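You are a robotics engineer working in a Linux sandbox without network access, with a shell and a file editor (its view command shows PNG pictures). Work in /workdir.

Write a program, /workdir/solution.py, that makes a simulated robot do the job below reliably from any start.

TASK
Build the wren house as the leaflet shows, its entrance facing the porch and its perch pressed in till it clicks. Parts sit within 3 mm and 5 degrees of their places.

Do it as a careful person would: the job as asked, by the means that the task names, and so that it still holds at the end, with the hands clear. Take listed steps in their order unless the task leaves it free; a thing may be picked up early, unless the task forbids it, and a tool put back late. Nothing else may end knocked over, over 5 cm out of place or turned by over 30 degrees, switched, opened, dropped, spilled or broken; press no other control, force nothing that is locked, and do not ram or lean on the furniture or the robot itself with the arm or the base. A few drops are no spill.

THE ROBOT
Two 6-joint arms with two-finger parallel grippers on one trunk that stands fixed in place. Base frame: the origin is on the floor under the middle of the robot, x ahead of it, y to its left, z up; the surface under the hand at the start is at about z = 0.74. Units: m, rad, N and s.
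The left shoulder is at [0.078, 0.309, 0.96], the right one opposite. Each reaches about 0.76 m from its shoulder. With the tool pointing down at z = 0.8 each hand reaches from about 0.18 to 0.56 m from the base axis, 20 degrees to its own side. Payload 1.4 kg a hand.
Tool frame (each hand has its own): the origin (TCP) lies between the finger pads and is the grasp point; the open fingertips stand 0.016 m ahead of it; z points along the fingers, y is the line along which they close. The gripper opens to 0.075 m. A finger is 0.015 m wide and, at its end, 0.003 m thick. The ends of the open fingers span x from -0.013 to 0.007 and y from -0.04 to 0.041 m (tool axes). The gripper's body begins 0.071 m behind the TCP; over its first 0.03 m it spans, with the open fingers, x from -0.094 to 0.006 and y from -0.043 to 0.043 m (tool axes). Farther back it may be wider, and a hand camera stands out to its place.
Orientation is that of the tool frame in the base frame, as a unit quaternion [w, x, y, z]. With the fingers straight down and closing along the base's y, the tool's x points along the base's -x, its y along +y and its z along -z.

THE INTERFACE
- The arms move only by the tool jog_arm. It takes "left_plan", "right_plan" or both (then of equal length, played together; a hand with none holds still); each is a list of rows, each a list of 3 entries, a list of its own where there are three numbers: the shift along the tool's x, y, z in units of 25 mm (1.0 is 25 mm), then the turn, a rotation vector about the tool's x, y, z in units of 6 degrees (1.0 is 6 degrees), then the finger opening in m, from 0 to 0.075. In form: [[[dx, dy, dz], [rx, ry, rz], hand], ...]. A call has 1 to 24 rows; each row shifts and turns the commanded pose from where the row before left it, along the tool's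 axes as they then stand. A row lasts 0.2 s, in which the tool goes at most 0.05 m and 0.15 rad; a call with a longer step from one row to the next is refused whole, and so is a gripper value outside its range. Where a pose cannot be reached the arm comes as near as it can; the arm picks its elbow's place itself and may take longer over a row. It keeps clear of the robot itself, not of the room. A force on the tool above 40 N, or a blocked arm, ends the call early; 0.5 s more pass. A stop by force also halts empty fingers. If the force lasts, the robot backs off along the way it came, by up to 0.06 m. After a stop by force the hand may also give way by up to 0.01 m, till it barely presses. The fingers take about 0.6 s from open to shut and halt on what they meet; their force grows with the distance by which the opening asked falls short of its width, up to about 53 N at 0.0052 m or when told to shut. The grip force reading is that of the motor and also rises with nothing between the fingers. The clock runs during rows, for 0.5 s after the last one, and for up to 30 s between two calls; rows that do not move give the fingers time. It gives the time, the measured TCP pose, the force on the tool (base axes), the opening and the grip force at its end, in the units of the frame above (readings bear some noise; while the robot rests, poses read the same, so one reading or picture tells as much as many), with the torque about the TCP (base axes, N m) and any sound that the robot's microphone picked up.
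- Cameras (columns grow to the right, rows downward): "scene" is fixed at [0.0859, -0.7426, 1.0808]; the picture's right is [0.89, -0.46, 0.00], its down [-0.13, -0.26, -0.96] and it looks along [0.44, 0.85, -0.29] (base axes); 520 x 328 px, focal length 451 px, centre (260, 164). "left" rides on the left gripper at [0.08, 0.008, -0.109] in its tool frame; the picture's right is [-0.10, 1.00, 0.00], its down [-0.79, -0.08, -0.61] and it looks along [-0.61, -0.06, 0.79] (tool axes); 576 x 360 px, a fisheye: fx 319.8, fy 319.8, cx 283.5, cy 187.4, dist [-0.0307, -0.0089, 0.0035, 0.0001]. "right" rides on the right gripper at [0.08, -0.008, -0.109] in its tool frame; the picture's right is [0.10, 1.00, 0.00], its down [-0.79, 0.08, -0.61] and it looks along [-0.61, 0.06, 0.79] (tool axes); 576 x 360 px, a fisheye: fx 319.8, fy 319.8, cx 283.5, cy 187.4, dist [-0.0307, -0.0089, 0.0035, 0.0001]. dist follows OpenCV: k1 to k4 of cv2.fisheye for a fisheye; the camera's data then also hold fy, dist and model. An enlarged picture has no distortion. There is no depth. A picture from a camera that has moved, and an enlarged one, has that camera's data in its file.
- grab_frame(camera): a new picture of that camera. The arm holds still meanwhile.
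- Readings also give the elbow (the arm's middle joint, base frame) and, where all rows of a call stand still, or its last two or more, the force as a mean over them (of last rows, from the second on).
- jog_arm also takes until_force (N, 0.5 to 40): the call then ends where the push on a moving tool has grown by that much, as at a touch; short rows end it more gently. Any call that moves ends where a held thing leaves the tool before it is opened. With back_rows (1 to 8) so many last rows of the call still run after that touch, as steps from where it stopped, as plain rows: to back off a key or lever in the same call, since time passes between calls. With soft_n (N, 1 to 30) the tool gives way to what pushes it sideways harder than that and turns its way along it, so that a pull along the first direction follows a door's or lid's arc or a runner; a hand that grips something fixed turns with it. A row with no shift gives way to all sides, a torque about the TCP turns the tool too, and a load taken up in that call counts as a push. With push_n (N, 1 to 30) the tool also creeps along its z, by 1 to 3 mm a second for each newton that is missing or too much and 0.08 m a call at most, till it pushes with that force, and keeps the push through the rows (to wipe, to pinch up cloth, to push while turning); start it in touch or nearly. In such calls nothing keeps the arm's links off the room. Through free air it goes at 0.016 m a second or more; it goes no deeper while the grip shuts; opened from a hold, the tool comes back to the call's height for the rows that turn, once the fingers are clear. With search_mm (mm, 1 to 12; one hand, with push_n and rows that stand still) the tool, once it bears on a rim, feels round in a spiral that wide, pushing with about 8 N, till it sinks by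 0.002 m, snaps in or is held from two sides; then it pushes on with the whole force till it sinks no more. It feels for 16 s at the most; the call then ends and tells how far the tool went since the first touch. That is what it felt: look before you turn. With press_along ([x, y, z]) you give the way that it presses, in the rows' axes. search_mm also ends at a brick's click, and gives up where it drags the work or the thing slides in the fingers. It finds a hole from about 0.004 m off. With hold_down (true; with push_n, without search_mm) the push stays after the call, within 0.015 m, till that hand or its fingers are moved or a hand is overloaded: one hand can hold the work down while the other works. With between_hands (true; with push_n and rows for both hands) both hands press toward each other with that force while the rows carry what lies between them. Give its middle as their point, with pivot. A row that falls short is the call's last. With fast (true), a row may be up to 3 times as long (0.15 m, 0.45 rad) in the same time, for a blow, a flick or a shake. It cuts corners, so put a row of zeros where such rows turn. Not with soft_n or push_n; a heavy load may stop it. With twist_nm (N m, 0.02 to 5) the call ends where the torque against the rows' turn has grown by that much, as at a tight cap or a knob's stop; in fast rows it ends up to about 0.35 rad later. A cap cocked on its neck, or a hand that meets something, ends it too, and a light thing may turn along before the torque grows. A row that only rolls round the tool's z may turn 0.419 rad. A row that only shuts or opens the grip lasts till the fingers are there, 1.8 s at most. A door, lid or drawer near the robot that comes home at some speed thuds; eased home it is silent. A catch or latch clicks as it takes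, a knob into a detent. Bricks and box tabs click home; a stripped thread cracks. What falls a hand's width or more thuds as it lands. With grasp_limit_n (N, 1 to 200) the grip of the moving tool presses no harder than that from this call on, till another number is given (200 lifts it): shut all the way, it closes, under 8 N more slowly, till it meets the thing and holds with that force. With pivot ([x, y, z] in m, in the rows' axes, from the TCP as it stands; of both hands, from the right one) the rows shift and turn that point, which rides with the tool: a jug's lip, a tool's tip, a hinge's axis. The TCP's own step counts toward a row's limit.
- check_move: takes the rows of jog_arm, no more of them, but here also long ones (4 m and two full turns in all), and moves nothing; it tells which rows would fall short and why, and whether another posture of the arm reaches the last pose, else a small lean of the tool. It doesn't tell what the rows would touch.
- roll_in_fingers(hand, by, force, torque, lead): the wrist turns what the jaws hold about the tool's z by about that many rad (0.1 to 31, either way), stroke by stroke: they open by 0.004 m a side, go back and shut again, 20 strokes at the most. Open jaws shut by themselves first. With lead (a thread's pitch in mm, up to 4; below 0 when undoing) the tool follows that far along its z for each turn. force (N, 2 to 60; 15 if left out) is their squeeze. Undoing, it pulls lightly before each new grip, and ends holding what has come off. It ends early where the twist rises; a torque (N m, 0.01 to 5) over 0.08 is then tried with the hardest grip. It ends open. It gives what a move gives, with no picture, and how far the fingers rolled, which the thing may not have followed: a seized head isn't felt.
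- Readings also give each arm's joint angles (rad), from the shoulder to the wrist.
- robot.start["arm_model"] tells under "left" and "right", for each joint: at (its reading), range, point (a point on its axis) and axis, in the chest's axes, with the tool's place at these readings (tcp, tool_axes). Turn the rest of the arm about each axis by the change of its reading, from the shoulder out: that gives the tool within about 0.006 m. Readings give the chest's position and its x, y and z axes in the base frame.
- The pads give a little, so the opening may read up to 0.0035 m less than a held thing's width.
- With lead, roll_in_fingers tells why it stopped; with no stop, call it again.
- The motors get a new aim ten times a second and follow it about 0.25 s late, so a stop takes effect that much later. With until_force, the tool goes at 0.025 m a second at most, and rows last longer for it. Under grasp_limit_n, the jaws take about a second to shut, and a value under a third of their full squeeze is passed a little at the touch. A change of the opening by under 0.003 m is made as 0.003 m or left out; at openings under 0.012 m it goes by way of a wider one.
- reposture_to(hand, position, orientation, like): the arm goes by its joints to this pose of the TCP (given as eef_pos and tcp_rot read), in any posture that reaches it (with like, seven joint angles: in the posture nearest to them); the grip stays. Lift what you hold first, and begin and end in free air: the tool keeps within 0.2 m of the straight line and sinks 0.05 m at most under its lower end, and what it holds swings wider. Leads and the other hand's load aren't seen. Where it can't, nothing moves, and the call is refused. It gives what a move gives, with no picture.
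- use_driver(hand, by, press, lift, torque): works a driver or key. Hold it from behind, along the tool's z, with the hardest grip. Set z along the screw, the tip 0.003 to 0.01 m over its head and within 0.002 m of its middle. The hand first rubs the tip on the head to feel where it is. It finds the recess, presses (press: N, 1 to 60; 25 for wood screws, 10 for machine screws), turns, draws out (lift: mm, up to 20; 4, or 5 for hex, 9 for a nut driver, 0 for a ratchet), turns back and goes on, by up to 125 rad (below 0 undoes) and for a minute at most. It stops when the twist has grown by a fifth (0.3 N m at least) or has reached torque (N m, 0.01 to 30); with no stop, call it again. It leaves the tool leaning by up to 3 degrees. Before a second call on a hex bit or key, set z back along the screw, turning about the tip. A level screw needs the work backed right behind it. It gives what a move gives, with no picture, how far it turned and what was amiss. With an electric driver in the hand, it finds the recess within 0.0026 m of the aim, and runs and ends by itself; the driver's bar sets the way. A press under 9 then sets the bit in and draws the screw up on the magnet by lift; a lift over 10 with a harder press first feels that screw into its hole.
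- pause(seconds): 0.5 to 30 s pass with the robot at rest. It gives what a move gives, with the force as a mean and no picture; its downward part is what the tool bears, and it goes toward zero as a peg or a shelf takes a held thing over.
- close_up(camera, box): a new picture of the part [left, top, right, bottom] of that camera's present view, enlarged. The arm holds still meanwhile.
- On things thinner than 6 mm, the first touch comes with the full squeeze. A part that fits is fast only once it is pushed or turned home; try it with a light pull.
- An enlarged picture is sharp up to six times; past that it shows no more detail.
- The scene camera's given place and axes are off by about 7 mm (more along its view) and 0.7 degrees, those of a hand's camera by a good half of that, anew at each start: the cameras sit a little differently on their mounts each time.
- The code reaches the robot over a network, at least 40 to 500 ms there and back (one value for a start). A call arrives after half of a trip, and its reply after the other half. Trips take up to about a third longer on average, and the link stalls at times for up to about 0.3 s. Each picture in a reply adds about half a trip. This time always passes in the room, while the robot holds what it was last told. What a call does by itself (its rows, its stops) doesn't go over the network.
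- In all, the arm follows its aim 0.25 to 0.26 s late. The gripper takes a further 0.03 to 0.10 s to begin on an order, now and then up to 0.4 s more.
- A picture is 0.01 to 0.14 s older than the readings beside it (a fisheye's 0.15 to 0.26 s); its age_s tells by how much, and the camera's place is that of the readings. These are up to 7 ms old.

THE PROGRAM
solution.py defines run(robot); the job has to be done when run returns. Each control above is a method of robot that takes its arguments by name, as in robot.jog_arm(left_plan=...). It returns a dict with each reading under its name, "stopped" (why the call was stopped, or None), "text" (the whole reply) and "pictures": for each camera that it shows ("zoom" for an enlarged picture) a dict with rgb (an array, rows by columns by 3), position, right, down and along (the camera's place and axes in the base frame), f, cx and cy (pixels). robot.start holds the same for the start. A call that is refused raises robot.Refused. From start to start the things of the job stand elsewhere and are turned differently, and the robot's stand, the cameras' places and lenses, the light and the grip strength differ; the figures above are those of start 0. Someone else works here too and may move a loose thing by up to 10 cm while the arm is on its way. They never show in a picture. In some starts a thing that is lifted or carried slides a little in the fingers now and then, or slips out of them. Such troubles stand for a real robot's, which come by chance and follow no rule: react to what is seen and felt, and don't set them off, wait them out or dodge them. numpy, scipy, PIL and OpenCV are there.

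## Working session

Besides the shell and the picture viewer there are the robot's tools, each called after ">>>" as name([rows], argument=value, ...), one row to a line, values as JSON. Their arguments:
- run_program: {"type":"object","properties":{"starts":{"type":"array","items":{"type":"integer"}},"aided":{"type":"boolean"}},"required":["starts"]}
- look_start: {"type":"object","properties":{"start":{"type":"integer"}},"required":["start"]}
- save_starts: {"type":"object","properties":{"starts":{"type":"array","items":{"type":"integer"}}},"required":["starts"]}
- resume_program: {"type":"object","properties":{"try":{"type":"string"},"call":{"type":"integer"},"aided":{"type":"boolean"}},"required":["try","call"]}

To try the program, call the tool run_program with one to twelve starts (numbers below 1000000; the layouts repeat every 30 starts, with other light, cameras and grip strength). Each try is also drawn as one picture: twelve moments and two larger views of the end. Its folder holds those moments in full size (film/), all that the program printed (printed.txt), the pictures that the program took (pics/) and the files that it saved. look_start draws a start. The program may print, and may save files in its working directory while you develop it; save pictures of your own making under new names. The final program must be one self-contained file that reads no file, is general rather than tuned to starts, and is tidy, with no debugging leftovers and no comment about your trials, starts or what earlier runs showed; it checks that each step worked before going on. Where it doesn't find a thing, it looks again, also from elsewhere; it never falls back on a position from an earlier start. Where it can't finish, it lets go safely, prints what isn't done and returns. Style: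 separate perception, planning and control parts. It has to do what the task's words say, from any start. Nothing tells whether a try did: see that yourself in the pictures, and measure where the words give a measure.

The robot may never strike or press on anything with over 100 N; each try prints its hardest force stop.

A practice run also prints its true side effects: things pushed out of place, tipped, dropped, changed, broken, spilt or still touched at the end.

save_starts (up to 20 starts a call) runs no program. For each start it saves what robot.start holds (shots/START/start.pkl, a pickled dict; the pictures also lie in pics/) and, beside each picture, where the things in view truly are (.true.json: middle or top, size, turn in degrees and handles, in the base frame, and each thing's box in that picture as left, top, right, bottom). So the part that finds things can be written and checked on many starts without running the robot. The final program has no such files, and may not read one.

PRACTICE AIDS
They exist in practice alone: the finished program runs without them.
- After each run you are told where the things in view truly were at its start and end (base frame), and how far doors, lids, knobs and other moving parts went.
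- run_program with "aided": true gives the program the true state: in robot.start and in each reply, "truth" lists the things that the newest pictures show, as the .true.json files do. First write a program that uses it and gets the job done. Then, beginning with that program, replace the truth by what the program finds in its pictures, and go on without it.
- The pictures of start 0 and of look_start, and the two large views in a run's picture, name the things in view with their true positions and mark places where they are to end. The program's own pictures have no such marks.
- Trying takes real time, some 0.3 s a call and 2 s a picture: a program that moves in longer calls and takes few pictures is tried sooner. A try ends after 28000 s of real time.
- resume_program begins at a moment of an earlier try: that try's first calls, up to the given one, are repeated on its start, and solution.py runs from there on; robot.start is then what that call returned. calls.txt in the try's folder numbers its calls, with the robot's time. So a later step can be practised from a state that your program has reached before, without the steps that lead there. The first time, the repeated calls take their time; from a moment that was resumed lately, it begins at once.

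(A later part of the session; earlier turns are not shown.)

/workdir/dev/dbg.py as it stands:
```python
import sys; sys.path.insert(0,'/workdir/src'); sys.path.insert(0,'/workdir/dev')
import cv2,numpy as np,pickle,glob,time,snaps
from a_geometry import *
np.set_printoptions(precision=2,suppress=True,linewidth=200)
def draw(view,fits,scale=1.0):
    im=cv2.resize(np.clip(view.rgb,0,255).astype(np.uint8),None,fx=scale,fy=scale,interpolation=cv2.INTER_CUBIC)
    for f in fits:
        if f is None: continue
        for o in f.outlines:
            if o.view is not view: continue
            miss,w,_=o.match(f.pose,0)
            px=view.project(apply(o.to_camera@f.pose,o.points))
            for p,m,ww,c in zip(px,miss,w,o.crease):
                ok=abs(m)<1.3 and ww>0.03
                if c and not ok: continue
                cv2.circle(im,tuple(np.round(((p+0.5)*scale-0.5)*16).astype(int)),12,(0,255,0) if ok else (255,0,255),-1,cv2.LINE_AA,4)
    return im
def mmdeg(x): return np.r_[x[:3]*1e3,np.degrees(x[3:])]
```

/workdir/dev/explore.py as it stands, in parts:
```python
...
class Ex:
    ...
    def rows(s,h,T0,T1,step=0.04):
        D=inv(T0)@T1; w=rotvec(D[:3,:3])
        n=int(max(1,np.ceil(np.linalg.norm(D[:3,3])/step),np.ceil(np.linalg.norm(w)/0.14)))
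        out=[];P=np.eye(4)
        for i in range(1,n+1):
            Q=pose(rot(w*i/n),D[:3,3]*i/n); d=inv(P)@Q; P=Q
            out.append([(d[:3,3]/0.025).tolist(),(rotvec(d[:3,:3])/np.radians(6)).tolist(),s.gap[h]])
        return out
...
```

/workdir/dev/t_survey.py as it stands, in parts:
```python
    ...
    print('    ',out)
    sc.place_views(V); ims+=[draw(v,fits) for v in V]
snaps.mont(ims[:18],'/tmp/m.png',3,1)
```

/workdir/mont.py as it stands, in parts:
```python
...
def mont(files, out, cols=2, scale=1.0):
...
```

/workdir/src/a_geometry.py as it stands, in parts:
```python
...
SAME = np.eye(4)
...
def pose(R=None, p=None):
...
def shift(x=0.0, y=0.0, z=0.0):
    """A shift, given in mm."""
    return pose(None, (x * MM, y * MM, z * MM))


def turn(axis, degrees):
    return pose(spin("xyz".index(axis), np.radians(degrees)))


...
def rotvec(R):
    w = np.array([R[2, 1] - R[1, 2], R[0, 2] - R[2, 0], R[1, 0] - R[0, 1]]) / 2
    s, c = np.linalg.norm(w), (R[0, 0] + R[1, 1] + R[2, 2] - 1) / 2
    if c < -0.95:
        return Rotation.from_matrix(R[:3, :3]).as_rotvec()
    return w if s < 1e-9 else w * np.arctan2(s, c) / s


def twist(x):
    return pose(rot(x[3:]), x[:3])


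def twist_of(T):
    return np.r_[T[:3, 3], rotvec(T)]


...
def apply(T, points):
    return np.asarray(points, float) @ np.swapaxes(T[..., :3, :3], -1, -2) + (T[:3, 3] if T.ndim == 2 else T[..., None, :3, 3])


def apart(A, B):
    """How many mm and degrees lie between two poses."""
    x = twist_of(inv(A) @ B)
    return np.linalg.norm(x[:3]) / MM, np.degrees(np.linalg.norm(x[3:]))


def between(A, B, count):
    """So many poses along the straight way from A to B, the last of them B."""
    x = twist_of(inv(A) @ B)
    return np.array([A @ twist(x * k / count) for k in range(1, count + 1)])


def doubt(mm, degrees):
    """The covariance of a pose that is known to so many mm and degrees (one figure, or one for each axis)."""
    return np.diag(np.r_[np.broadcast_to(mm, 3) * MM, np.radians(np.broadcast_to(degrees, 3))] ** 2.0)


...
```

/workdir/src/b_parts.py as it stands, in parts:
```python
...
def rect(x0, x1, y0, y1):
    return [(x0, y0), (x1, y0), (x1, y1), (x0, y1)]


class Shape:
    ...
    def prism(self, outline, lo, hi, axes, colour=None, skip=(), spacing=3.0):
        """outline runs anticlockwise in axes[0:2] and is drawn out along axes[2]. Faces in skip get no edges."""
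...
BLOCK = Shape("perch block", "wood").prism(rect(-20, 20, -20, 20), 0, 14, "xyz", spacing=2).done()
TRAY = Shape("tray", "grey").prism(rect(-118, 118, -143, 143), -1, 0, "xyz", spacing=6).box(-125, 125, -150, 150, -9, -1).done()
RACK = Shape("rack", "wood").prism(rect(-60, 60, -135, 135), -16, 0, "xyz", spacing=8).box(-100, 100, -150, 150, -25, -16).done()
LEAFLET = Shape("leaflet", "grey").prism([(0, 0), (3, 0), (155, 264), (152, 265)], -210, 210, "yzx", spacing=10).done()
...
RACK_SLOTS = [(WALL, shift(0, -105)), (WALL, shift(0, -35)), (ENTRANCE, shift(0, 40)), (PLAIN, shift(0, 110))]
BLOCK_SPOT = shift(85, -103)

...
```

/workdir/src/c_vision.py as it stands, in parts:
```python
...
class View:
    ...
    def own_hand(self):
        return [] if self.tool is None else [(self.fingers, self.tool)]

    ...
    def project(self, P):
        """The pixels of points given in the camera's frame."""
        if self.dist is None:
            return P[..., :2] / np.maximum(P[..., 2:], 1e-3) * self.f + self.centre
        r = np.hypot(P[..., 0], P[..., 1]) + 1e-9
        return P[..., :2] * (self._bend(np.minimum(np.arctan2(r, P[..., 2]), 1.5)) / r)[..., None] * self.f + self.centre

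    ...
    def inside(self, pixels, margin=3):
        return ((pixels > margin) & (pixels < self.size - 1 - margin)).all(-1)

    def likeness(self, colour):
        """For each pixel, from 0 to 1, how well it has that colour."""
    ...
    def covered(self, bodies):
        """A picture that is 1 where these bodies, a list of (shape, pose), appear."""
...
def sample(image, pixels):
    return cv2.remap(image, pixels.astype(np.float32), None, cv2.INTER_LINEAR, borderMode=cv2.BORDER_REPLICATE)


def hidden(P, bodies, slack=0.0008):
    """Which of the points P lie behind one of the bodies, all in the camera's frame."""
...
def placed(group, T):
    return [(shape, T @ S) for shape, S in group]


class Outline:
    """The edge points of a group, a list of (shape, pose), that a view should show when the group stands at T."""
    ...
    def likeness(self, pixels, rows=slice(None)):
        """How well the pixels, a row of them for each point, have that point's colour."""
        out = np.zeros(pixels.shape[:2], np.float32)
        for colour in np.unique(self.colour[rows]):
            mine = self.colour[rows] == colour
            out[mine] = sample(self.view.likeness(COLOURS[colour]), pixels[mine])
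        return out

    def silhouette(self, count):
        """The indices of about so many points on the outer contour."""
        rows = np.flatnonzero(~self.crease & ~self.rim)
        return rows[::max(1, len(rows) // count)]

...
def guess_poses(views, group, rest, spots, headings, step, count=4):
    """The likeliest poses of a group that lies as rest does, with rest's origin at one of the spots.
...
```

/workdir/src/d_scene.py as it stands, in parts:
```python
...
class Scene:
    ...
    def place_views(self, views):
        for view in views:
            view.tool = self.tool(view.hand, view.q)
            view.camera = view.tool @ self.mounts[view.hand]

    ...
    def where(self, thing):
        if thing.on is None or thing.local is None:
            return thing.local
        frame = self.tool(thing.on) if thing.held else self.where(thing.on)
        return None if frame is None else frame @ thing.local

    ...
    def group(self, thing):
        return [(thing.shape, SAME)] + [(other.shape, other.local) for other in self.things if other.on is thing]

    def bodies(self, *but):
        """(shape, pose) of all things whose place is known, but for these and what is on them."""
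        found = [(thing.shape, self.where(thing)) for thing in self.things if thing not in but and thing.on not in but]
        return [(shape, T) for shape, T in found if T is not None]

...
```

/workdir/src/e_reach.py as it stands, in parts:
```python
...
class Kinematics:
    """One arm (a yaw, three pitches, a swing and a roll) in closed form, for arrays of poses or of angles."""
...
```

View /tmp/m.png

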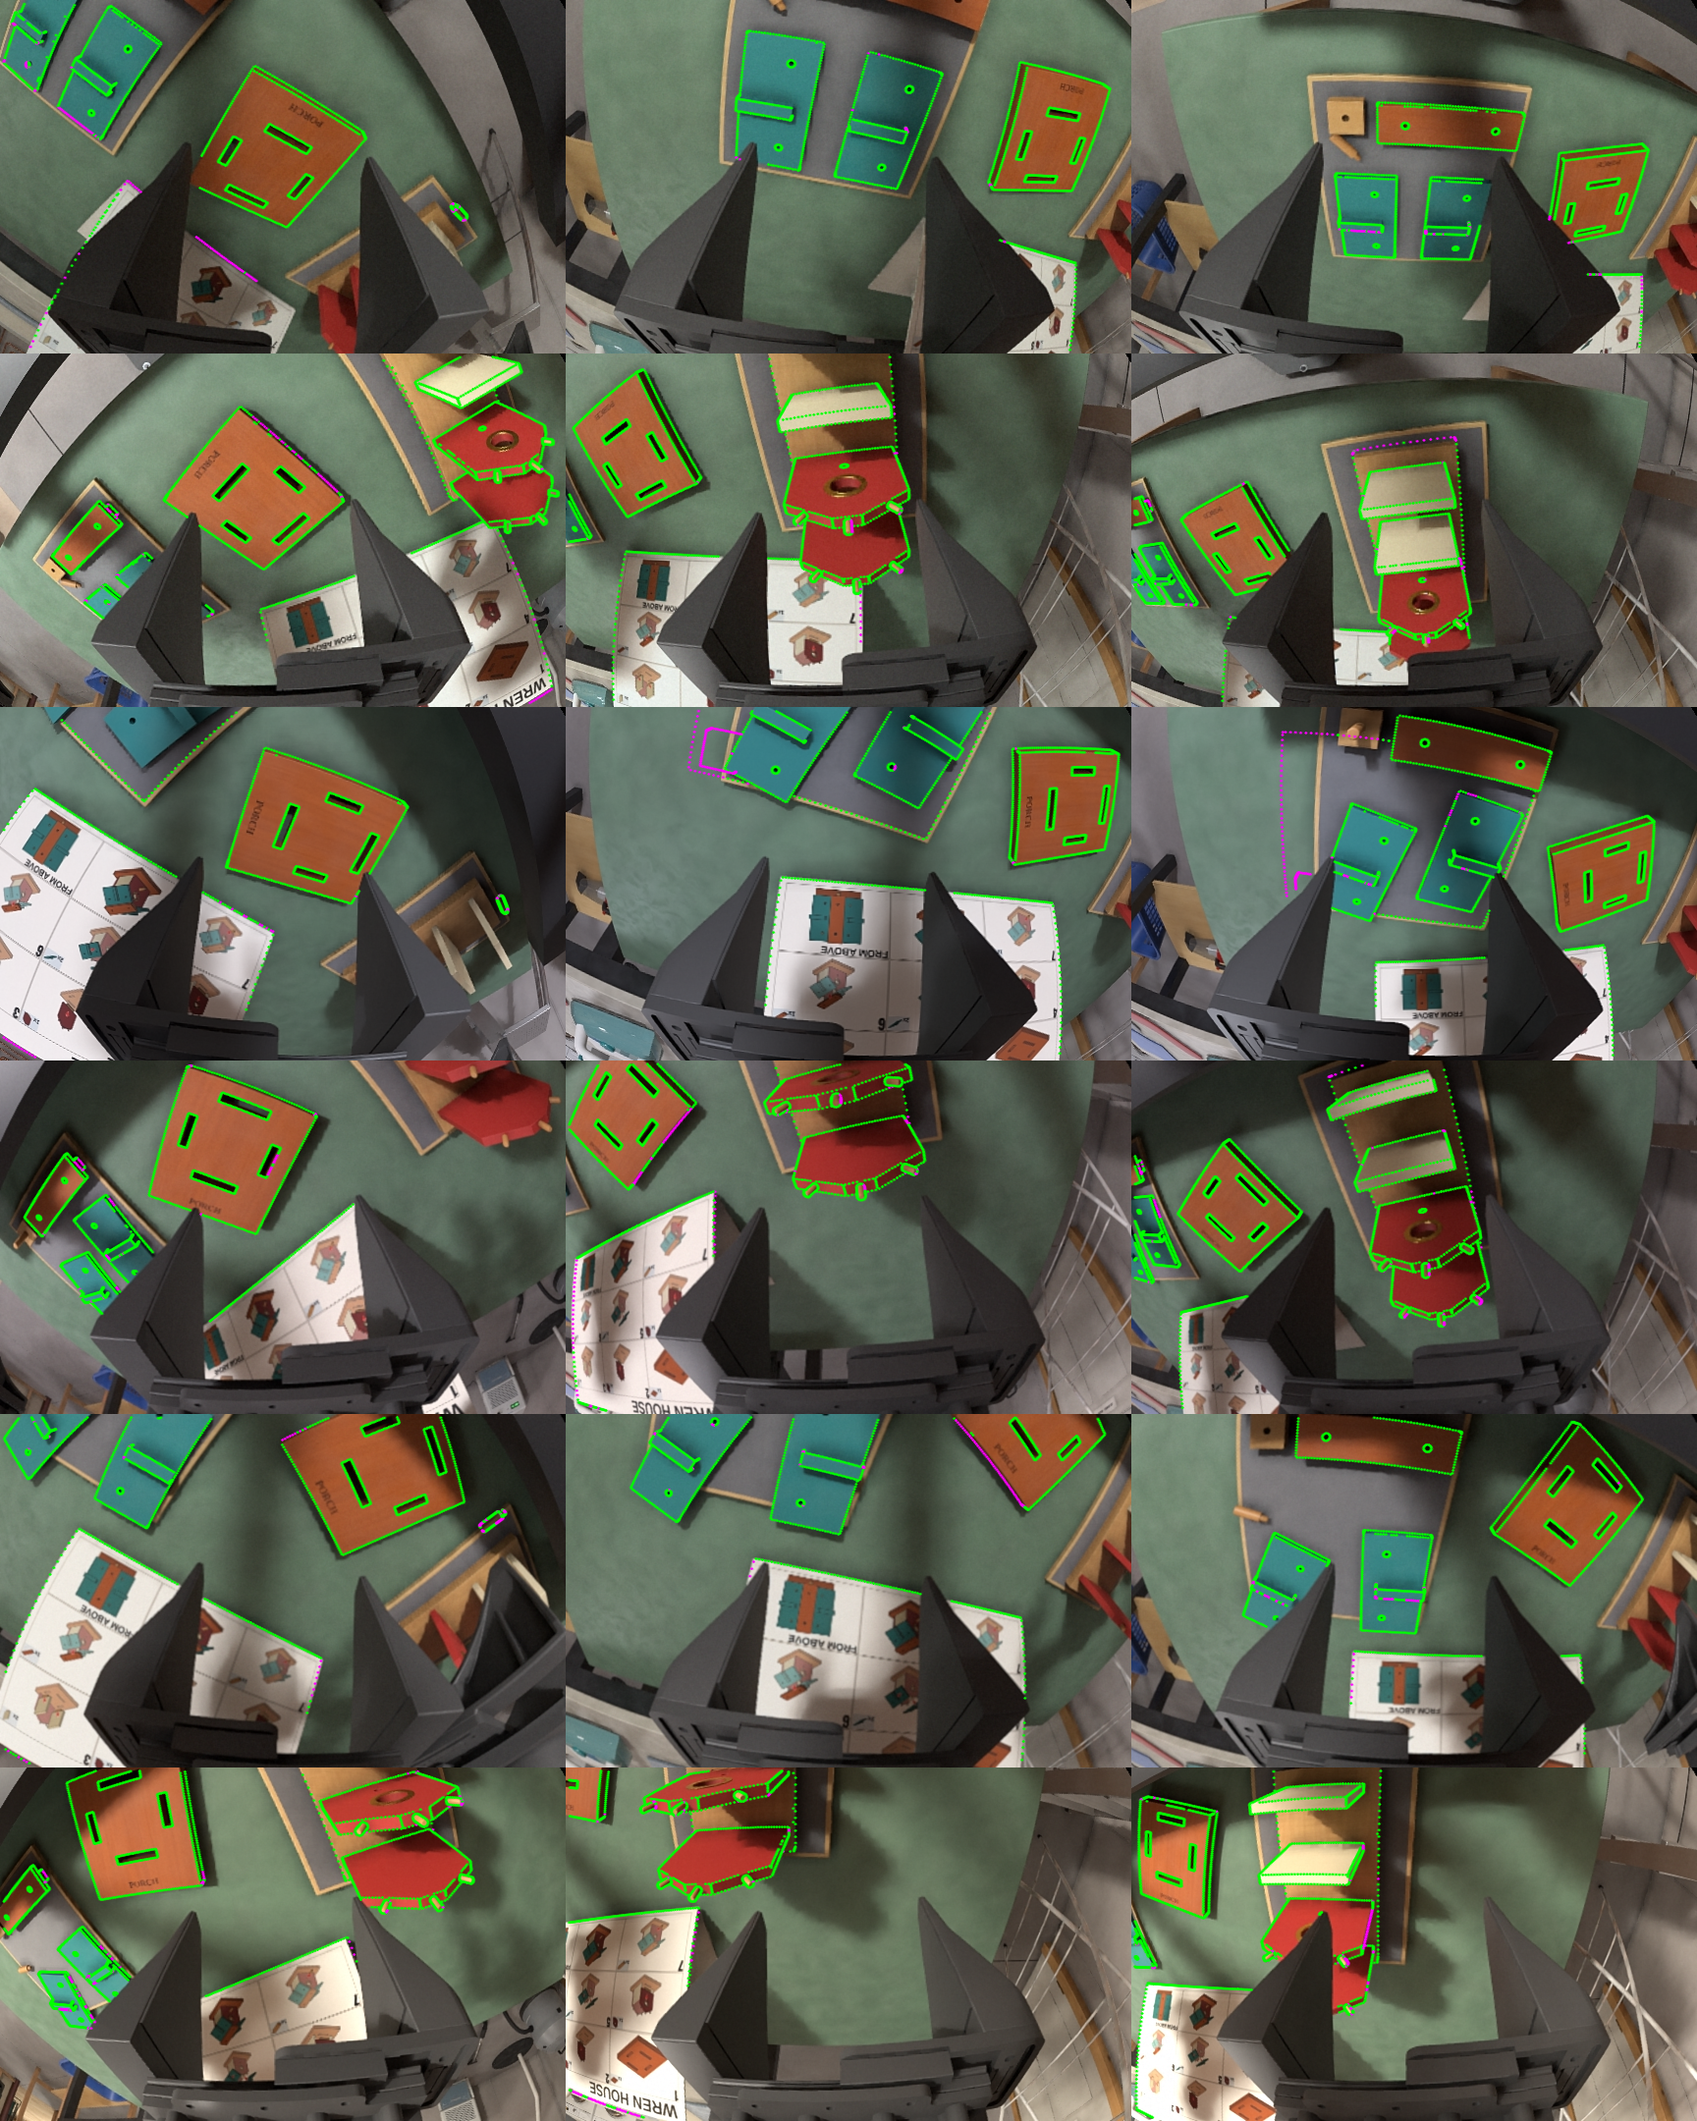

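```bash
cd /workdir/dev; cat >> t_survey.py <<'E'
pickle.dump((sc,V),open('/tmp/last.pkl','wb')) if False else None
def ortho(v,T,x0,x1,y0,y1,z,k=2):
    xs,ys=np.meshgrid(np.arange(x0,x1,1/k),np.arange(y1,y0,-1/k))
    P=apply(inv(v.camera)@T,np.c_[xs.ravel(),ys.ravel(),np.full(xs.size,z)]*MM)
    px=v.project(P).reshape(xs.shape+(2,))
    im=np.clip(sample(v.rgb,px),0,255).astype(np.uint8).copy()
    for x in range(x0//10*10,x1,10): cv2.line(im,(int((x-x0)*k),0),(int((x-x0)*k),12 if x%50 else 30),(255,255,0))
    for y in range(y0//10*10,y1,10): cv2.line(im,(0,int((y1-y)*k)),(12 if y%50 else 30,int((y1-y)*k)),(255,255,0))
    return im
tb=[T for sh,T in B if sh is BEAM][0]; corr=min((sc.where(sc.parts[6])@S@inv(tb) for S in HALF_TURN),key=lambda T:np.linalg.norm(rotvec(T)))
tr=corr@[T for sh,T in B if sh is TRAY][0]
snaps.mont([ortho(V[2],tr,-150,150,-180,180,0),ortho(V[2],tr,-150,150,-180,180,14),ortho(V[5],sc.where(sc.rack),-150,150,-180,180,0),ortho(V[5],sc.where(sc.rack),-150,150,-180,180,-16)],'/tmp/o.png',2,1)
E
python t_survey.py 30
```

```text
30 [False, True]  | SFL1.00 SP0.90 SP0.86 | sFL0.99 sP0.93 sP0.99 | SFL0.99 sP0.93 sP0.91 SRI1.00 | sFL0.92 SRA0.99 sP0.89 sP0.87 sRI0.93 | sFL0.99 sRA0.94 sP0.97 | sFL1.00 sRA0.89 sP0.96 sP0.96 sRI0.86 TNone L(0.81, 404) p(0.83, 122) t 2.0 1.0 0.8 0.3
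      fl:[9, -2, 0, -1] ra:[11, -4, 0, -1] tray:NONE ro:[6, -2, 0, 0] ro:[3, -1, 0, 0] ri:[7, 0, 0, 0] pe:[112, -644, 9, 15]
```

View /tmp/o.png

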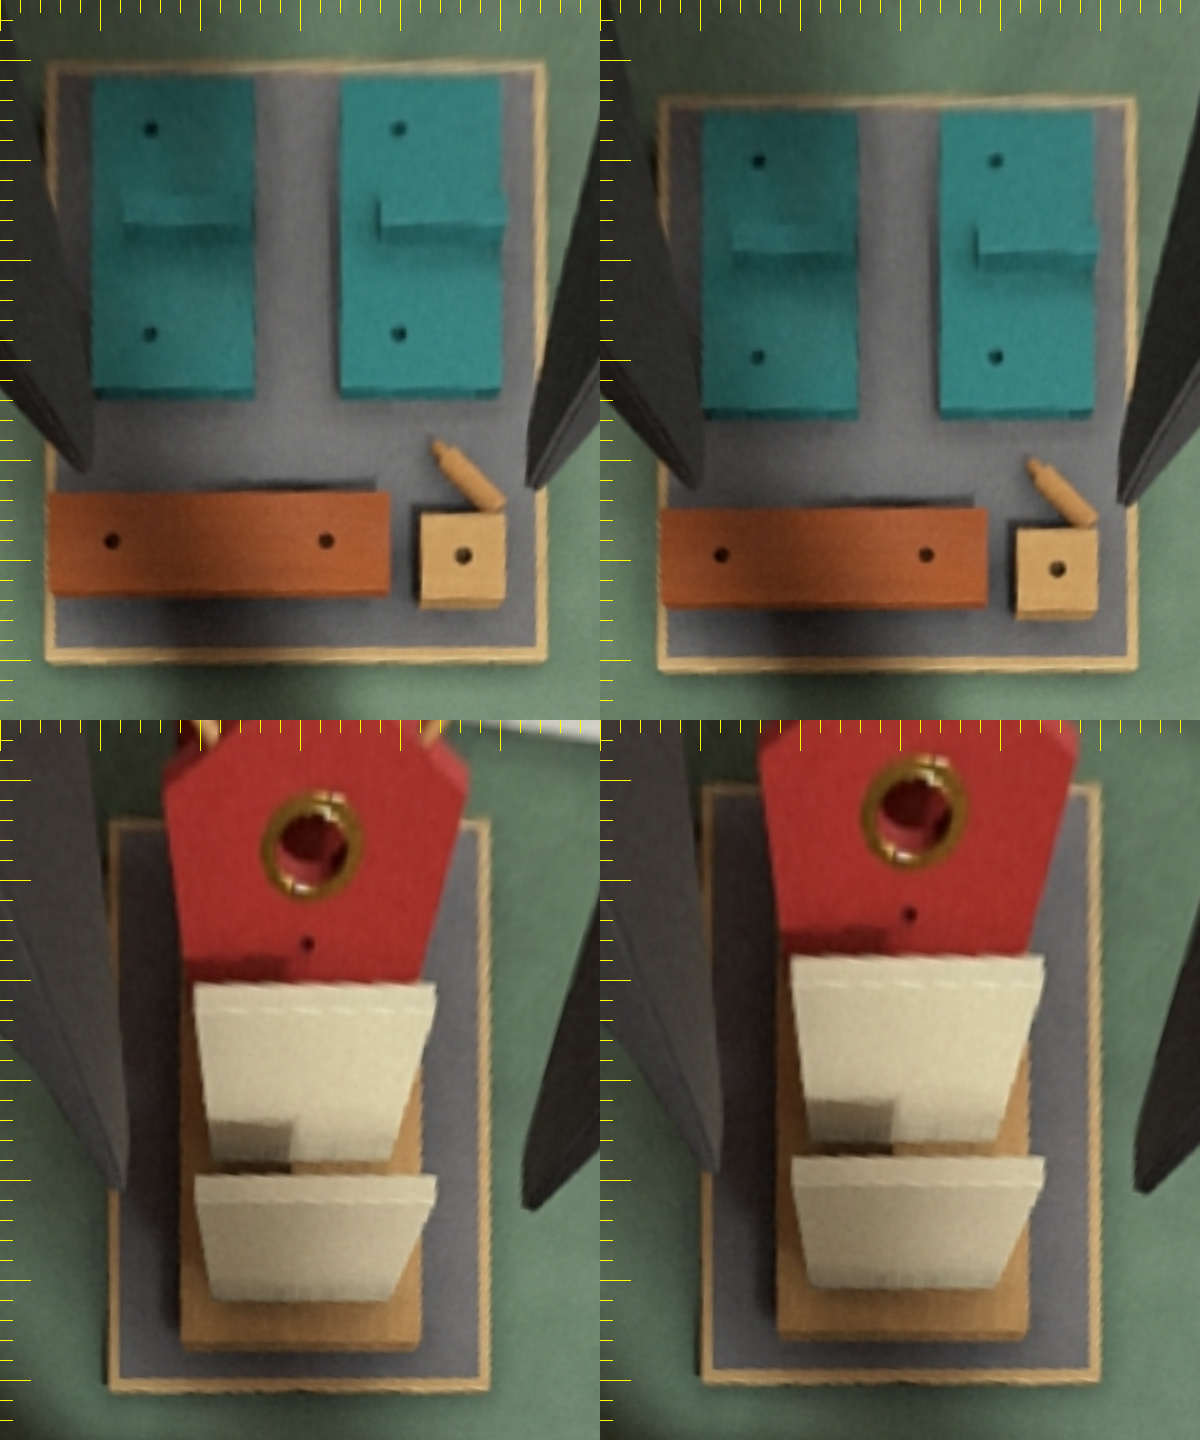

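```bash
cd /workdir/dev; python - <<'E'
import re
s=open('t_survey.py').read()
s=s[:s.index("pickle.dump((sc,V)")]
s=s.replace("    sc.place_views(V); ims+=","""    if 1:
        tb=[T for sh,T in B if sh is BEAM][0]; corr=min((sc.where(sc.parts[6])@S@inv(tb) for S in HALF_TURN),key=lambda T:np.linalg.norm(rotvec(T)))
        tr=corr@[T for sh,T in B if sh is TRAY][0]; sc.place_views(V)
        for v in V[1:3]:
            g=np.array([(x,y,0) for x in range(-110,111,10) for y in range(-135,136,10)])*MM; P=apply(inv(v.camera)@tr,g); px=v.project(P)
            ok=v.inside(px)&~hidden(P,placed(sc.bodies(sc.tray)+v.own_hand(),inv(v.camera)))
            if ok.sum()>20:
                h=sample(v.hue,px[ok][None])[0]; print('     mat hue',np.percentile(h,[10,50,90],axis=0).T.ravel(),'like',np.median(sample(v.likeness('grey'),px[ok][None])),'cast',cast['right'])
    sc.place_views(V); ims+=""")
open('t_survey2.py','w').write(s)
E
python t_survey2.py 30 32 33 35 39 40 47 49 52 56 57 58 | grep "mat hue"
```

```text
     mat hue [-0.13 -0.    0.04 -0.04 -0.01  0.01] like 0.9005615 cast [ 0.01 -0.01]
     mat hue [-0.04  0.    0.24 -0.28 -0.01  0.  ] like 0.8803027 cast [ 0.01 -0.01]
     mat hue [-0.07  0.    0.03 -0.03 -0.01  0.  ] like 0.9168289 cast [-0.01  0.08]
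     mat hue [-0.02  0.    0.21 -0.14 -0.01  0.  ] like 0.91332364 cast [-0.01  0.08]
     mat hue [-0.02  0.    0.03 -0.03 -0.01 -0.  ] like 0.9023077 cast [ 0.07 -0.03]
     mat hue [-0.01  0.    0.14 -0.14 -0.01 -0.  ] like 0.89819133 cast [ 0.07 -0.03]
     mat hue [-0.    0.01  0.03 -0.03 -0.02 -0.01] like 0.907097 cast [0.02 0.02]
     mat hue [-0.01  0.02  0.3  -0.19 -0.02 -0.01] like 0.8928611 cast [0.02 0.02]
     mat hue [-0.76 -0.1   0.   -0.02 -0.01  0.  ] like 0.31468052 cast [0.02 0.01]
     mat hue [-0.74  0.    0.06 -0.03 -0.    0.  ] like 0.92051506 cast [0.02 0.01]
     mat hue [-0.    0.02  0.05 -0.03 -0.01 -0.  ] like 0.9566818 cast [-0.05  0.08]
     mat hue [ 0.01  0.04  0.13 -0.11 -0.02 -0.  ] like 0.9612355 cast [-0.05  0.08]
     mat hue [-0.01 -0.    0.02 -0.02 -0.01 -0.  ] like 0.91453665 cast [0.03 0.03]
     mat hue [-0.01  0.    0.06 -0.04 -0.01 -0.  ] like 0.91018933 cast [0.03 0.03]
     mat hue [-0.02 -0.01  0.02 -0.02 -0.    0.  ] like 0.9022673 cast [0.   0.03]
     mat hue [-0.01 -0.    0.07 -0.04 -0.01  0.  ] like 0.90578675 cast [0.   0.03]
     mat hue [-0.    0.02  0.1  -0.07 -0.03 -0.01] like 0.87765753 cast [0.05 0.02]
     mat hue [ 0.    0.04  0.13 -0.12 -0.04 -0.02] like 0.905287 cast [0.05 0.02]
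     mat hue [-0.05 -0.01  0.01 -0.02 -0.01  0.  ] like 0.88488966 cast [0.03 0.06]
     mat hue [-0.02  0.02  0.26 -0.23 -0.02  0.  ] like 0.9048463 cast [0.03 0.06]
     mat hue [-0.01  0.    0.01 -0.01 -0.01  0.  ] like 0.92487156 cast [-0.1   0.05]
     mat hue [-0.01  0.01  0.18 -0.21 -0.01  0.  ] like 0.909537 cast [-0.1   0.05]
     mat hue [-0.    0.01  0.05 -0.03 -0.01 -0.  ] like 0.93850267 cast [ 0.03 -0.02]
     mat hue [-0.    0.03  0.18 -0.12 -0.02 -0.  ] like 0.9517613 cast [ 0.03 -0.02]
```

```bash
cd /workdir/src; python - <<'E'
s=open('b_parts.py').read()
s=s.replace('prism(rect(-118, 118, -143, 143), -1, 0, "xyz", spacing=6)','prism(rect(-120, 120, -145, 145), -1, 0, "xyz", spacing=6)')
s=s.replace('rect(-60, 60, -135, 135)','rect(-60, 60, -130, 130)')
s=s.replace('BLOCK_SPOT = shift(85, -103)','BLOCK_SPOT = shift(80, -105)')
open('b_parts.py','w').write(s)
E
cd ../dev; python - <<'E'
s=open('t_survey2.py').read()
a=s.index("        for v in V[1:3]:"); b=s.index("    sc.place_views(V); ims+=")
s=s[:a]+"""        G=[(TRAY,SAME)]
        for v in V[:3]:
            o=Outline(v,G,tr,whole=True); print('   n',len(o),(~o.crease).sum(),len(o.silhouette(45)))
        f=Fit(V[:3],sc.group(sc.tray),tr,doubt(5,2),sc.bodies(sc.tray),reach=14); print('   true fit',f.share,f.count,apart(f.pose,tr))
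        gs=guess_poses(V[:3],sc.group(sc.tray),shift(z=749),np.array([(x,y) for x in np.arange(0.27,0.58,0.014) for y in np.arange(-0.4,0.0,0.014)]),np.arange(0,180,6),0.014,3)
        print([np.round(apart(g,tr)) for g in gs])
"""+s[b:]
open('t_survey2.py','w').write(s)
E
python t_survey2.py 30 32 33 35 39
```

```text
30 [False, True]  | SFL1.00 SP0.90 SP0.86 | sFL0.99 sP0.93 sP0.99 | SFL0.99 sP0.93 sP0.91 SRI1.00 | sFL0.92 SRA0.99 sP0.89 sP0.87 sRI0.92 | sFL0.99 sRA0.94 sP0.97 | sFL1.00 sRA0.93 sP0.96 sP0.96 sRI0.86 TNone L(0.82, 406) p(0.88, 130) t 2.3 1.1 0.9 0.4
      fl:[9, -3, 0, -1] ra:[11, -4, 0, -1] tray:NONE ro:[6, -2, 0, 0] ro:[3, -1, 0, 0] ri:[7, 0, 0, 0] pe:[113, -646, 9, 15]
   n 178 178 60
   n 176 176 59
   n 218 178 60
   true fit 0.8357142857142857 351 (np.float64(2.410807765712913), np.float64(0.5898682609470299))
[array([144.,  87.]), array([239., 177.])]
32 [True, True]  | SFL1.00 | sFL0.99 SP0.99 SP0.96 | sFL1.00 sP0.95 sP0.93 SRI1.00 | sFL0.93 sP0.95 sP0.94 sRI0.92 | sFL0.91 SRA0.91 | sFL1.00 sRA0.93 sP0.97 sP0.93 sRI0.74 T(0.42, 164) L(0.92, 653) p(0.83, 121) t 2.8 1.1 0.9 0.7
      fl:[2, -3, 0, 0] ra:[6, -3, 0, -1] tr:[-25, 25, 0, -90] ro:[-3, -2, 0, -1] ro:[-1, -2, 0, 0] ri:[-1, 0, 0, -1] pe:[40, -547, 17, 120]
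   n 178 178 60
   n 176 176 59
   n 178 178 60
   true fit 0.9090909090909091 280 (np.float64(3.006680711302976), np.float64(0.9659430924949259))
[array([39., 90.]), array([15., 96.])]
33 [True, True]  | SFL0.99 SP0.98 | sFL0.98 sP0.91 SP0.89 SRI1.00 | sFL1.00 sP0.99 sP0.94 sRI0.99 | sFL0.92 SRA0.89 sP0.70 sP0.89 sRI0.93 | sFL0.98 sRA0.89 sP0.72 | sFL0.98 sRA0.90 sP0.76 sP0.90 sRI0.75 TNone L(0.73, 242) p(0.97, 129) t 2.0 1.1 0.8 0.4
      fl:[0, -10, 0, -1] ra:[7, -11, 0, -1] tray:NONE ro:[-6, -10, 0, -1] ro:[-13, -6, 0, -1] ri:[-7, -6, 0, -2] pe:[-13, -4, 9, 0]
   n 267 178 60
   n 176 176 59
   n 218 178 60
   true fit 0.8108108108108109 330 (np.float64(0.7361664782696653), np.float64(0.9448338381231058))
[array([257., 149.]), array([218., 107.]), array([238., 125.])]
35 [True, True]  | SFL0.99 SP1.00 | sFL0.96 sP1.00 SP0.97 | sFL1.00 sP0.94 sP0.92 SRI1.00 | sP0.91 sP0.97 sRI0.92 | sFL0.97 SRA0.90 | sFL1.00 sRA0.95 sP0.93 sP0.99 TNone L(0.8, 543) p(0.91, 121) t 2.5 0.9 0.8 0.6
      fl:[-10, 2, 0, 1] ra:[-13, 0, 0, 1] tray:NONE ro:[-8, 3, 0, 1] ro:[-7, 4, 0, 1] ri:[-8, 2, 0, 0] pe:[30, -572, 9, -3]
   n 176 176 59
   n 176 176 59
   n 177 177 59
   true fit 0.9518518518518518 257 (np.float64(2.305418658139556), np.float64(0.5797745612531446))
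[]
39 [True, True]  | SFL0.98 SP0.95 SP0.99 | sFL0.78 sP0.95 sP0.93 | sFL1.00 sP0.91 sP0.90 SRI1.00 | sFL0.97 SRA0.95 sP0.83 sP0.89 sRI0.96 | sFL0.98 sRA0.95 | sFL0.99 sRA0.88 sP0.92 TNone L(0.91, 616) pNone p(0.77, 98) t 2.1 0.9 0.8 1.0
      fl:[1, -2, 0, 0] ra:[-1, -2, 0, 0] tray:NONE ro:[-1, 2, 8, 0] ro:[1, -1, 1, 0] ri:[1, -2, 0, 0] pe:[92, -568, 9, -20]
   n 178 178 60
   n 176 176 59
   n 178 178 60
   true fit 0.7903930131004366 181 (np.float64(3.4821013249328066), np.float64(0.6462878680201598))
[]
```

```bash
cd /workdir/dev; python - <<'E'
s=open('t_survey2.py').read()
a=s.index("        for v in V[:3]:\n            o=Outline"); b=s.index("    sc.place_views(V); ims+=")
s=s[:a]+"""        for v in V[:3]:
            o=Outline(v,G,tr,whole=True); rows=o.silhouette(45)
            inner,outer=(v.project(apply(o.to_camera@tr,o.points[rows]+k*0.014*o.across[rows])[:,None]) for k in (-1.1,1.1))
            op=1-v.covered(v.own_hand()); seen=v.inside(inner)*v.inside(outer)*sample(op,inner)*sample(op,outer)
            print(seen.mean(),(seen*o.likeness(inner,rows)).mean(),(seen*o.likeness(outer,rows)).mean())
            print(np.c_[o.points[rows]*1e3,o.across[rows]][::6])
"""+s[b:]
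open('t_survey3.py','w').write(s)
E
python t_survey3.py 30
```

```text
30 [False, True]  | SFL1.00 SP0.90 SP0.86 | sFL0.99 sP0.93 sP0.99 | SFL0.99 sP0.93 sP0.91 SRI1.00 | sFL0.92 SRA0.99 sP0.89 sP0.87 sRI0.92 | sFL0.99 sRA0.94 sP0.97 | sFL1.00 sRA0.93 sP0.96 sP0.96 sRI0.86 TNone L(0.82, 406) p(0.88, 130) t 2.0 1.0 0.8 0.3
      fl:[9, -3, 0, -1] ra:[11, -4, 0, -1] tray:NONE ro:[6, -2, 0, 0] ro:[3, -1, 0, 0] ri:[7, 0, 0, 0] pe:[113, -646, 9, 15]
0.41666666 0.23203348 4.112424e-05
[[-117.   -145.     -1.      0.     -1.     -0.01]
 [  -9.   -145.     -1.      0.     -1.     -0.01]
 [  99.   -145.     -1.      0.     -1.     -0.01]
 [ 120.    -63.44    0.      0.77   -0.      0.64]
 [ 120.     45.31    0.      0.77   -0.      0.64]
 [ 111.    145.      0.      0.      0.74    0.68]
 [   3.    145.      0.      0.      0.74    0.68]
 [-105.    145.      0.      0.      0.74    0.68]
 [-120.     57.4    -1.     -1.     -0.     -0.08]
 [-120.    -51.35   -1.     -1.     -0.     -0.08]]
0.5423729 0.17727062 0.0062491996
[[-117.   -145.      0.      0.     -0.98    0.19]
 [  -9.   -145.      0.      0.     -0.98    0.19]
 [  99.   -145.      0.      0.     -0.98    0.19]
 [ 120.    -57.4     0.      0.95   -0.      0.32]
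 [ 120.     51.35    0.      0.95   -0.      0.32]
 [ 105.    145.      0.      0.      0.8     0.6 ]
 [  -3.    145.      0.      0.      0.8     0.6 ]
 [-111.    145.      0.      0.      0.8     0.6 ]
 [-120.     45.31    0.     -0.92    0.      0.4 ]
 [-120.    -63.44    0.     -0.92    0.      0.4 ]]
0.6166667 0.34979063 5.2354302e-05
[[-117.   -145.     -1.      0.     -0.95   -0.32]
 [  -9.   -145.     -1.      0.     -0.95   -0.32]
 [  99.   -145.     -1.      0.     -0.95   -0.32]
 [ 120.    -63.44    0.      0.95   -0.      0.31]
 [ 120.     45.31    0.      0.95   -0.      0.31]
 [ 111.    145.      0.      0.      0.63    0.78]
 [   3.    145.      0.      0.      0.63    0.78]
 [-105.    145.      0.      0.      0.63    0.78]
 [-120.     51.35    0.     -0.92    0.      0.39]
 [-120.    -57.4     0.     -0.92    0.      0.39]]
```

```bash
cd /workdir; cat > solution.py <<'E'
import sys; sys.path.insert(0,'/workdir/src')
import pickle
from e_reach import *
def run(robot):
    sys.stdout=open('log.txt','w')
    st=robot.start; h='right'; K=Kinematics(st,h); rng=np.random.default_rng(int(st['left_eef_pos'][0]*1e4))
    def rp(r): q=r[h+'_tcp_rot']; return pose(Rotation.from_quat(q[1:]+q[:1]).as_matrix(),r[h+'_eef_pos'])
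    C=rp(st); log=[]
    def go(T,still=0):
        nonlocal C
        mm,dg=apart(C,T); n=int(max(1,np.ceil(mm/40),np.ceil(dg/7.5))); rows=[]
        for P in between(C,T,n):
            x=twist_of(inv(C)@P); C=P; rows.append([(x[:3]/0.025).tolist(),(x[3:]/np.radians(6)).tolist(),0.075])
        rows+=[[[0,0,0],[0,0,0],0.075]]*still
        r=robot.jog_arm(right_plan=rows)
        log.append(dict(C=C,M=rp(r),q=r[h+'_joint angles'],F=r[h+'_force'],stopped=r['stopped'],text=r['text'],time=r['time']))
    for base in (shift(330,-230,930)@DOWN, shift(450,-50,960)@turn('z',60)@DOWN@turn('y',-20), shift(300,0,930)@turn('z',-10)@DOWN@turn('x',20)):
        go(base); go(C)
        for ax in range(3):
            for d in [1]*5+[-1]*7:
                v=np.zeros(3); v[ax]=d*1.5; go(shift(*v)@C)
        for k in range(10):
            go(base@twist(rng.normal(size=6)*np.r_[.012,.012,.012,.04,.04,.04]))
    pickle.dump((log,{k:v for k,v in st.items() if k!='pictures'}),open('log.pkl','wb'))
E
```

```text
(no output)
```

>>> run_program(starts=[60,61,62])

```text
start 60: the program ran to its end; ended at 143 s after 144 calls; force stops 0; side effects: none; picture: runs/013_start60/film.png
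truly, at the start (base frame, m): wren house floor middle [0.439, 0.062, 0.749], turned -75.0 degrees; plain gable middle [0.549, 0.353, 0.828], turned -86.0 degrees; entrance gable middle [0.479, 0.347, 0.828], turned -86.0 degrees; wren house wall middle [0.404, 0.341, 0.803], turned -86.0 degrees; roof panel middle [0.501, -0.158, 0.759], turned -87.0 degrees; wren house wall middle [0.334, 0.336, 0.803], turned -86.0 degrees; roof panel middle [0.506, -0.278, 0.759], turned -87.0 degrees; ridge beam middle [0.347, -0.189, 0.758], turned 3.0 degrees; perch middle [0.389, -0.306, 0.755], turned -155.0 degrees; slotted wall board middle [0.439, 0.344, 0.752], turned -86.0 degrees; roof parts board middle [0.448, -0.22, 0.751], turned -87.0 degrees; wren house leaflet middle [0.739, 0.147, 0.873], turned -96.0 degrees
truly, at the end (base frame, m): wren house floor middle [0.439, 0.062, 0.749], turned -75.0 degrees; plain gable middle [0.549, 0.353, 0.828], turned -86.0 degrees; entrance gable middle [0.479, 0.347, 0.828], turned -86.0 degrees; wren house wall middle [0.404, 0.341, 0.803], turned -86.0 degrees; roof panel middle [0.501, -0.158, 0.759], turned -87.0 degrees; wren house wall middle [0.334, 0.336, 0.803], turned -86.0 degrees; roof panel middle [0.506, -0.278, 0.759], turned -87.0 degrees; ridge beam middle [0.347, -0.189, 0.758], turned 3.0 degrees; perch middle [0.389, -0.306, 0.755], turned -155.0 degrees; roof parts board middle [0.448, -0.22, 0.751], turned -87.0 degrees; slotted wall board middle [0.439, 0.344, 0.752], turned -86.0 degrees; wren house leaflet middle [0.739, 0.147, 0.873], turned -96.0 degrees

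start 61: the program ran to its end; ended at 121 s after 144 calls; force stops 0; side effects: none; picture: runs/013_start61/film.png
truly, at the start (base frame, m): wren house floor middle [0.454, -0.018, 0.749], turned 101.0 degrees; plain gable middle [0.495, 0.239, 0.828], turned -100.0 degrees; entrance gable middle [0.426, 0.251, 0.828], turned -100.0 degrees; wren house wall middle [0.352, 0.264, 0.803], turned -100.0 degrees; roof panel middle [0.451, -0.229, 0.759], turned -95.0 degrees; wren house wall middle [0.283, 0.277, 0.803], turned -100.0 degrees; roof panel middle [0.481, -0.355, 0.759], turned -116.0 degrees; ridge beam middle [0.295, -0.24, 0.758], turned -5.0 degrees; perch middle [0.347, -0.282, 0.755], turned 144.0 degrees; roof parts board middle [0.391, -0.283, 0.751], turned -95.0 degrees; slotted wall board middle [0.387, 0.258, 0.752], turned -100.0 degrees
truly, at the end (base frame, m): wren house floor middle [0.454, -0.018, 0.749], turned 101.0 degrees; plain gable middle [0.495, 0.239, 0.828], turned -100.0 degrees; entrance gable middle [0.426, 0.251, 0.828], turned -100.0 degrees; wren house wall middle [0.352, 0.264, 0.803], turned -100.0 degrees; roof panel middle [0.451, -0.229, 0.759], turned -95.0 degrees; wren house wall middle [0.283, 0.277, 0.803], turned -100.0 degrees; roof panel middle [0.481, -0.355, 0.759], turned -116.0 degrees; ridge beam middle [0.295, -0.24, 0.758], turned -5.0 degrees; perch middle [0.347, -0.282, 0.755], turned 144.0 degrees; slotted wall board middle [0.387, 0.258, 0.752], turned -100.0 degrees; roof parts board middle [0.391, -0.283, 0.751], turned -95.0 degrees; wren house leaflet middle [0.696, 0.109, 0.873], turned -84.0 degrees

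start 62: the program ran to its end; ended at 163 s after 144 calls; force stops 0; side effects: none; picture: runs/013_start62/film.png
truly, at the start (base frame, m): wren house floor middle [0.368, 0.057, 0.749], turned 31.0 degrees; plain gable middle [0.448, 0.349, 0.828], turned -82.0 degrees; entrance gable middle [0.379, 0.34, 0.828], turned -82.0 degrees; wren house wall middle [0.305, 0.329, 0.803], turned -82.0 degrees; roof panel middle [0.374, -0.161, 0.759], turned 82.0 degrees; wren house wall middle [0.235, 0.319, 0.803], turned -82.0 degrees; roof panel middle [0.409, -0.286, 0.759], turned -106.0 degrees; ridge beam middle [0.244, -0.185, 0.758], turned -1.0 degrees; perch middle [0.237, -0.3, 0.776], turned 89.0 degrees; roof parts board middle [0.343, -0.222, 0.751], turned -91.0 degrees; slotted wall board middle [0.339, 0.334, 0.752], turned -82.0 degrees; wren house leaflet middle [0.652, -0.03, 0.873], turned -78.0 degrees
truly, at the end (base frame, m): wren house floor middle [0.368, 0.057, 0.749], turned 31.0 degrees; plain gable middle [0.448, 0.349, 0.828], turned -82.0 degrees; entrance gable middle [0.379, 0.34, 0.828], turned -82.0 degrees; wren house wall middle [0.305, 0.329, 0.803], turned -82.0 degrees; roof panel middle [0.374, -0.161, 0.759], turned 82.0 degrees; wren house wall middle [0.235, 0.319, 0.803], turned -82.0 degrees; roof panel middle [0.409, -0.286, 0.759], turned -106.0 degrees; ridge beam middle [0.244, -0.185, 0.758], turned -1.0 degrees; perch middle [0.237, -0.3, 0.776], turned 89.0 degrees; roof parts board middle [0.343, -0.222, 0.751], turned -91.0 degrees; wren house leaflet middle [0.652, -0.03, 0.873], turned -78.0 degrees; slotted wall board middle [0.339, 0.334, 0.752], turned -82.0 degrees
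```

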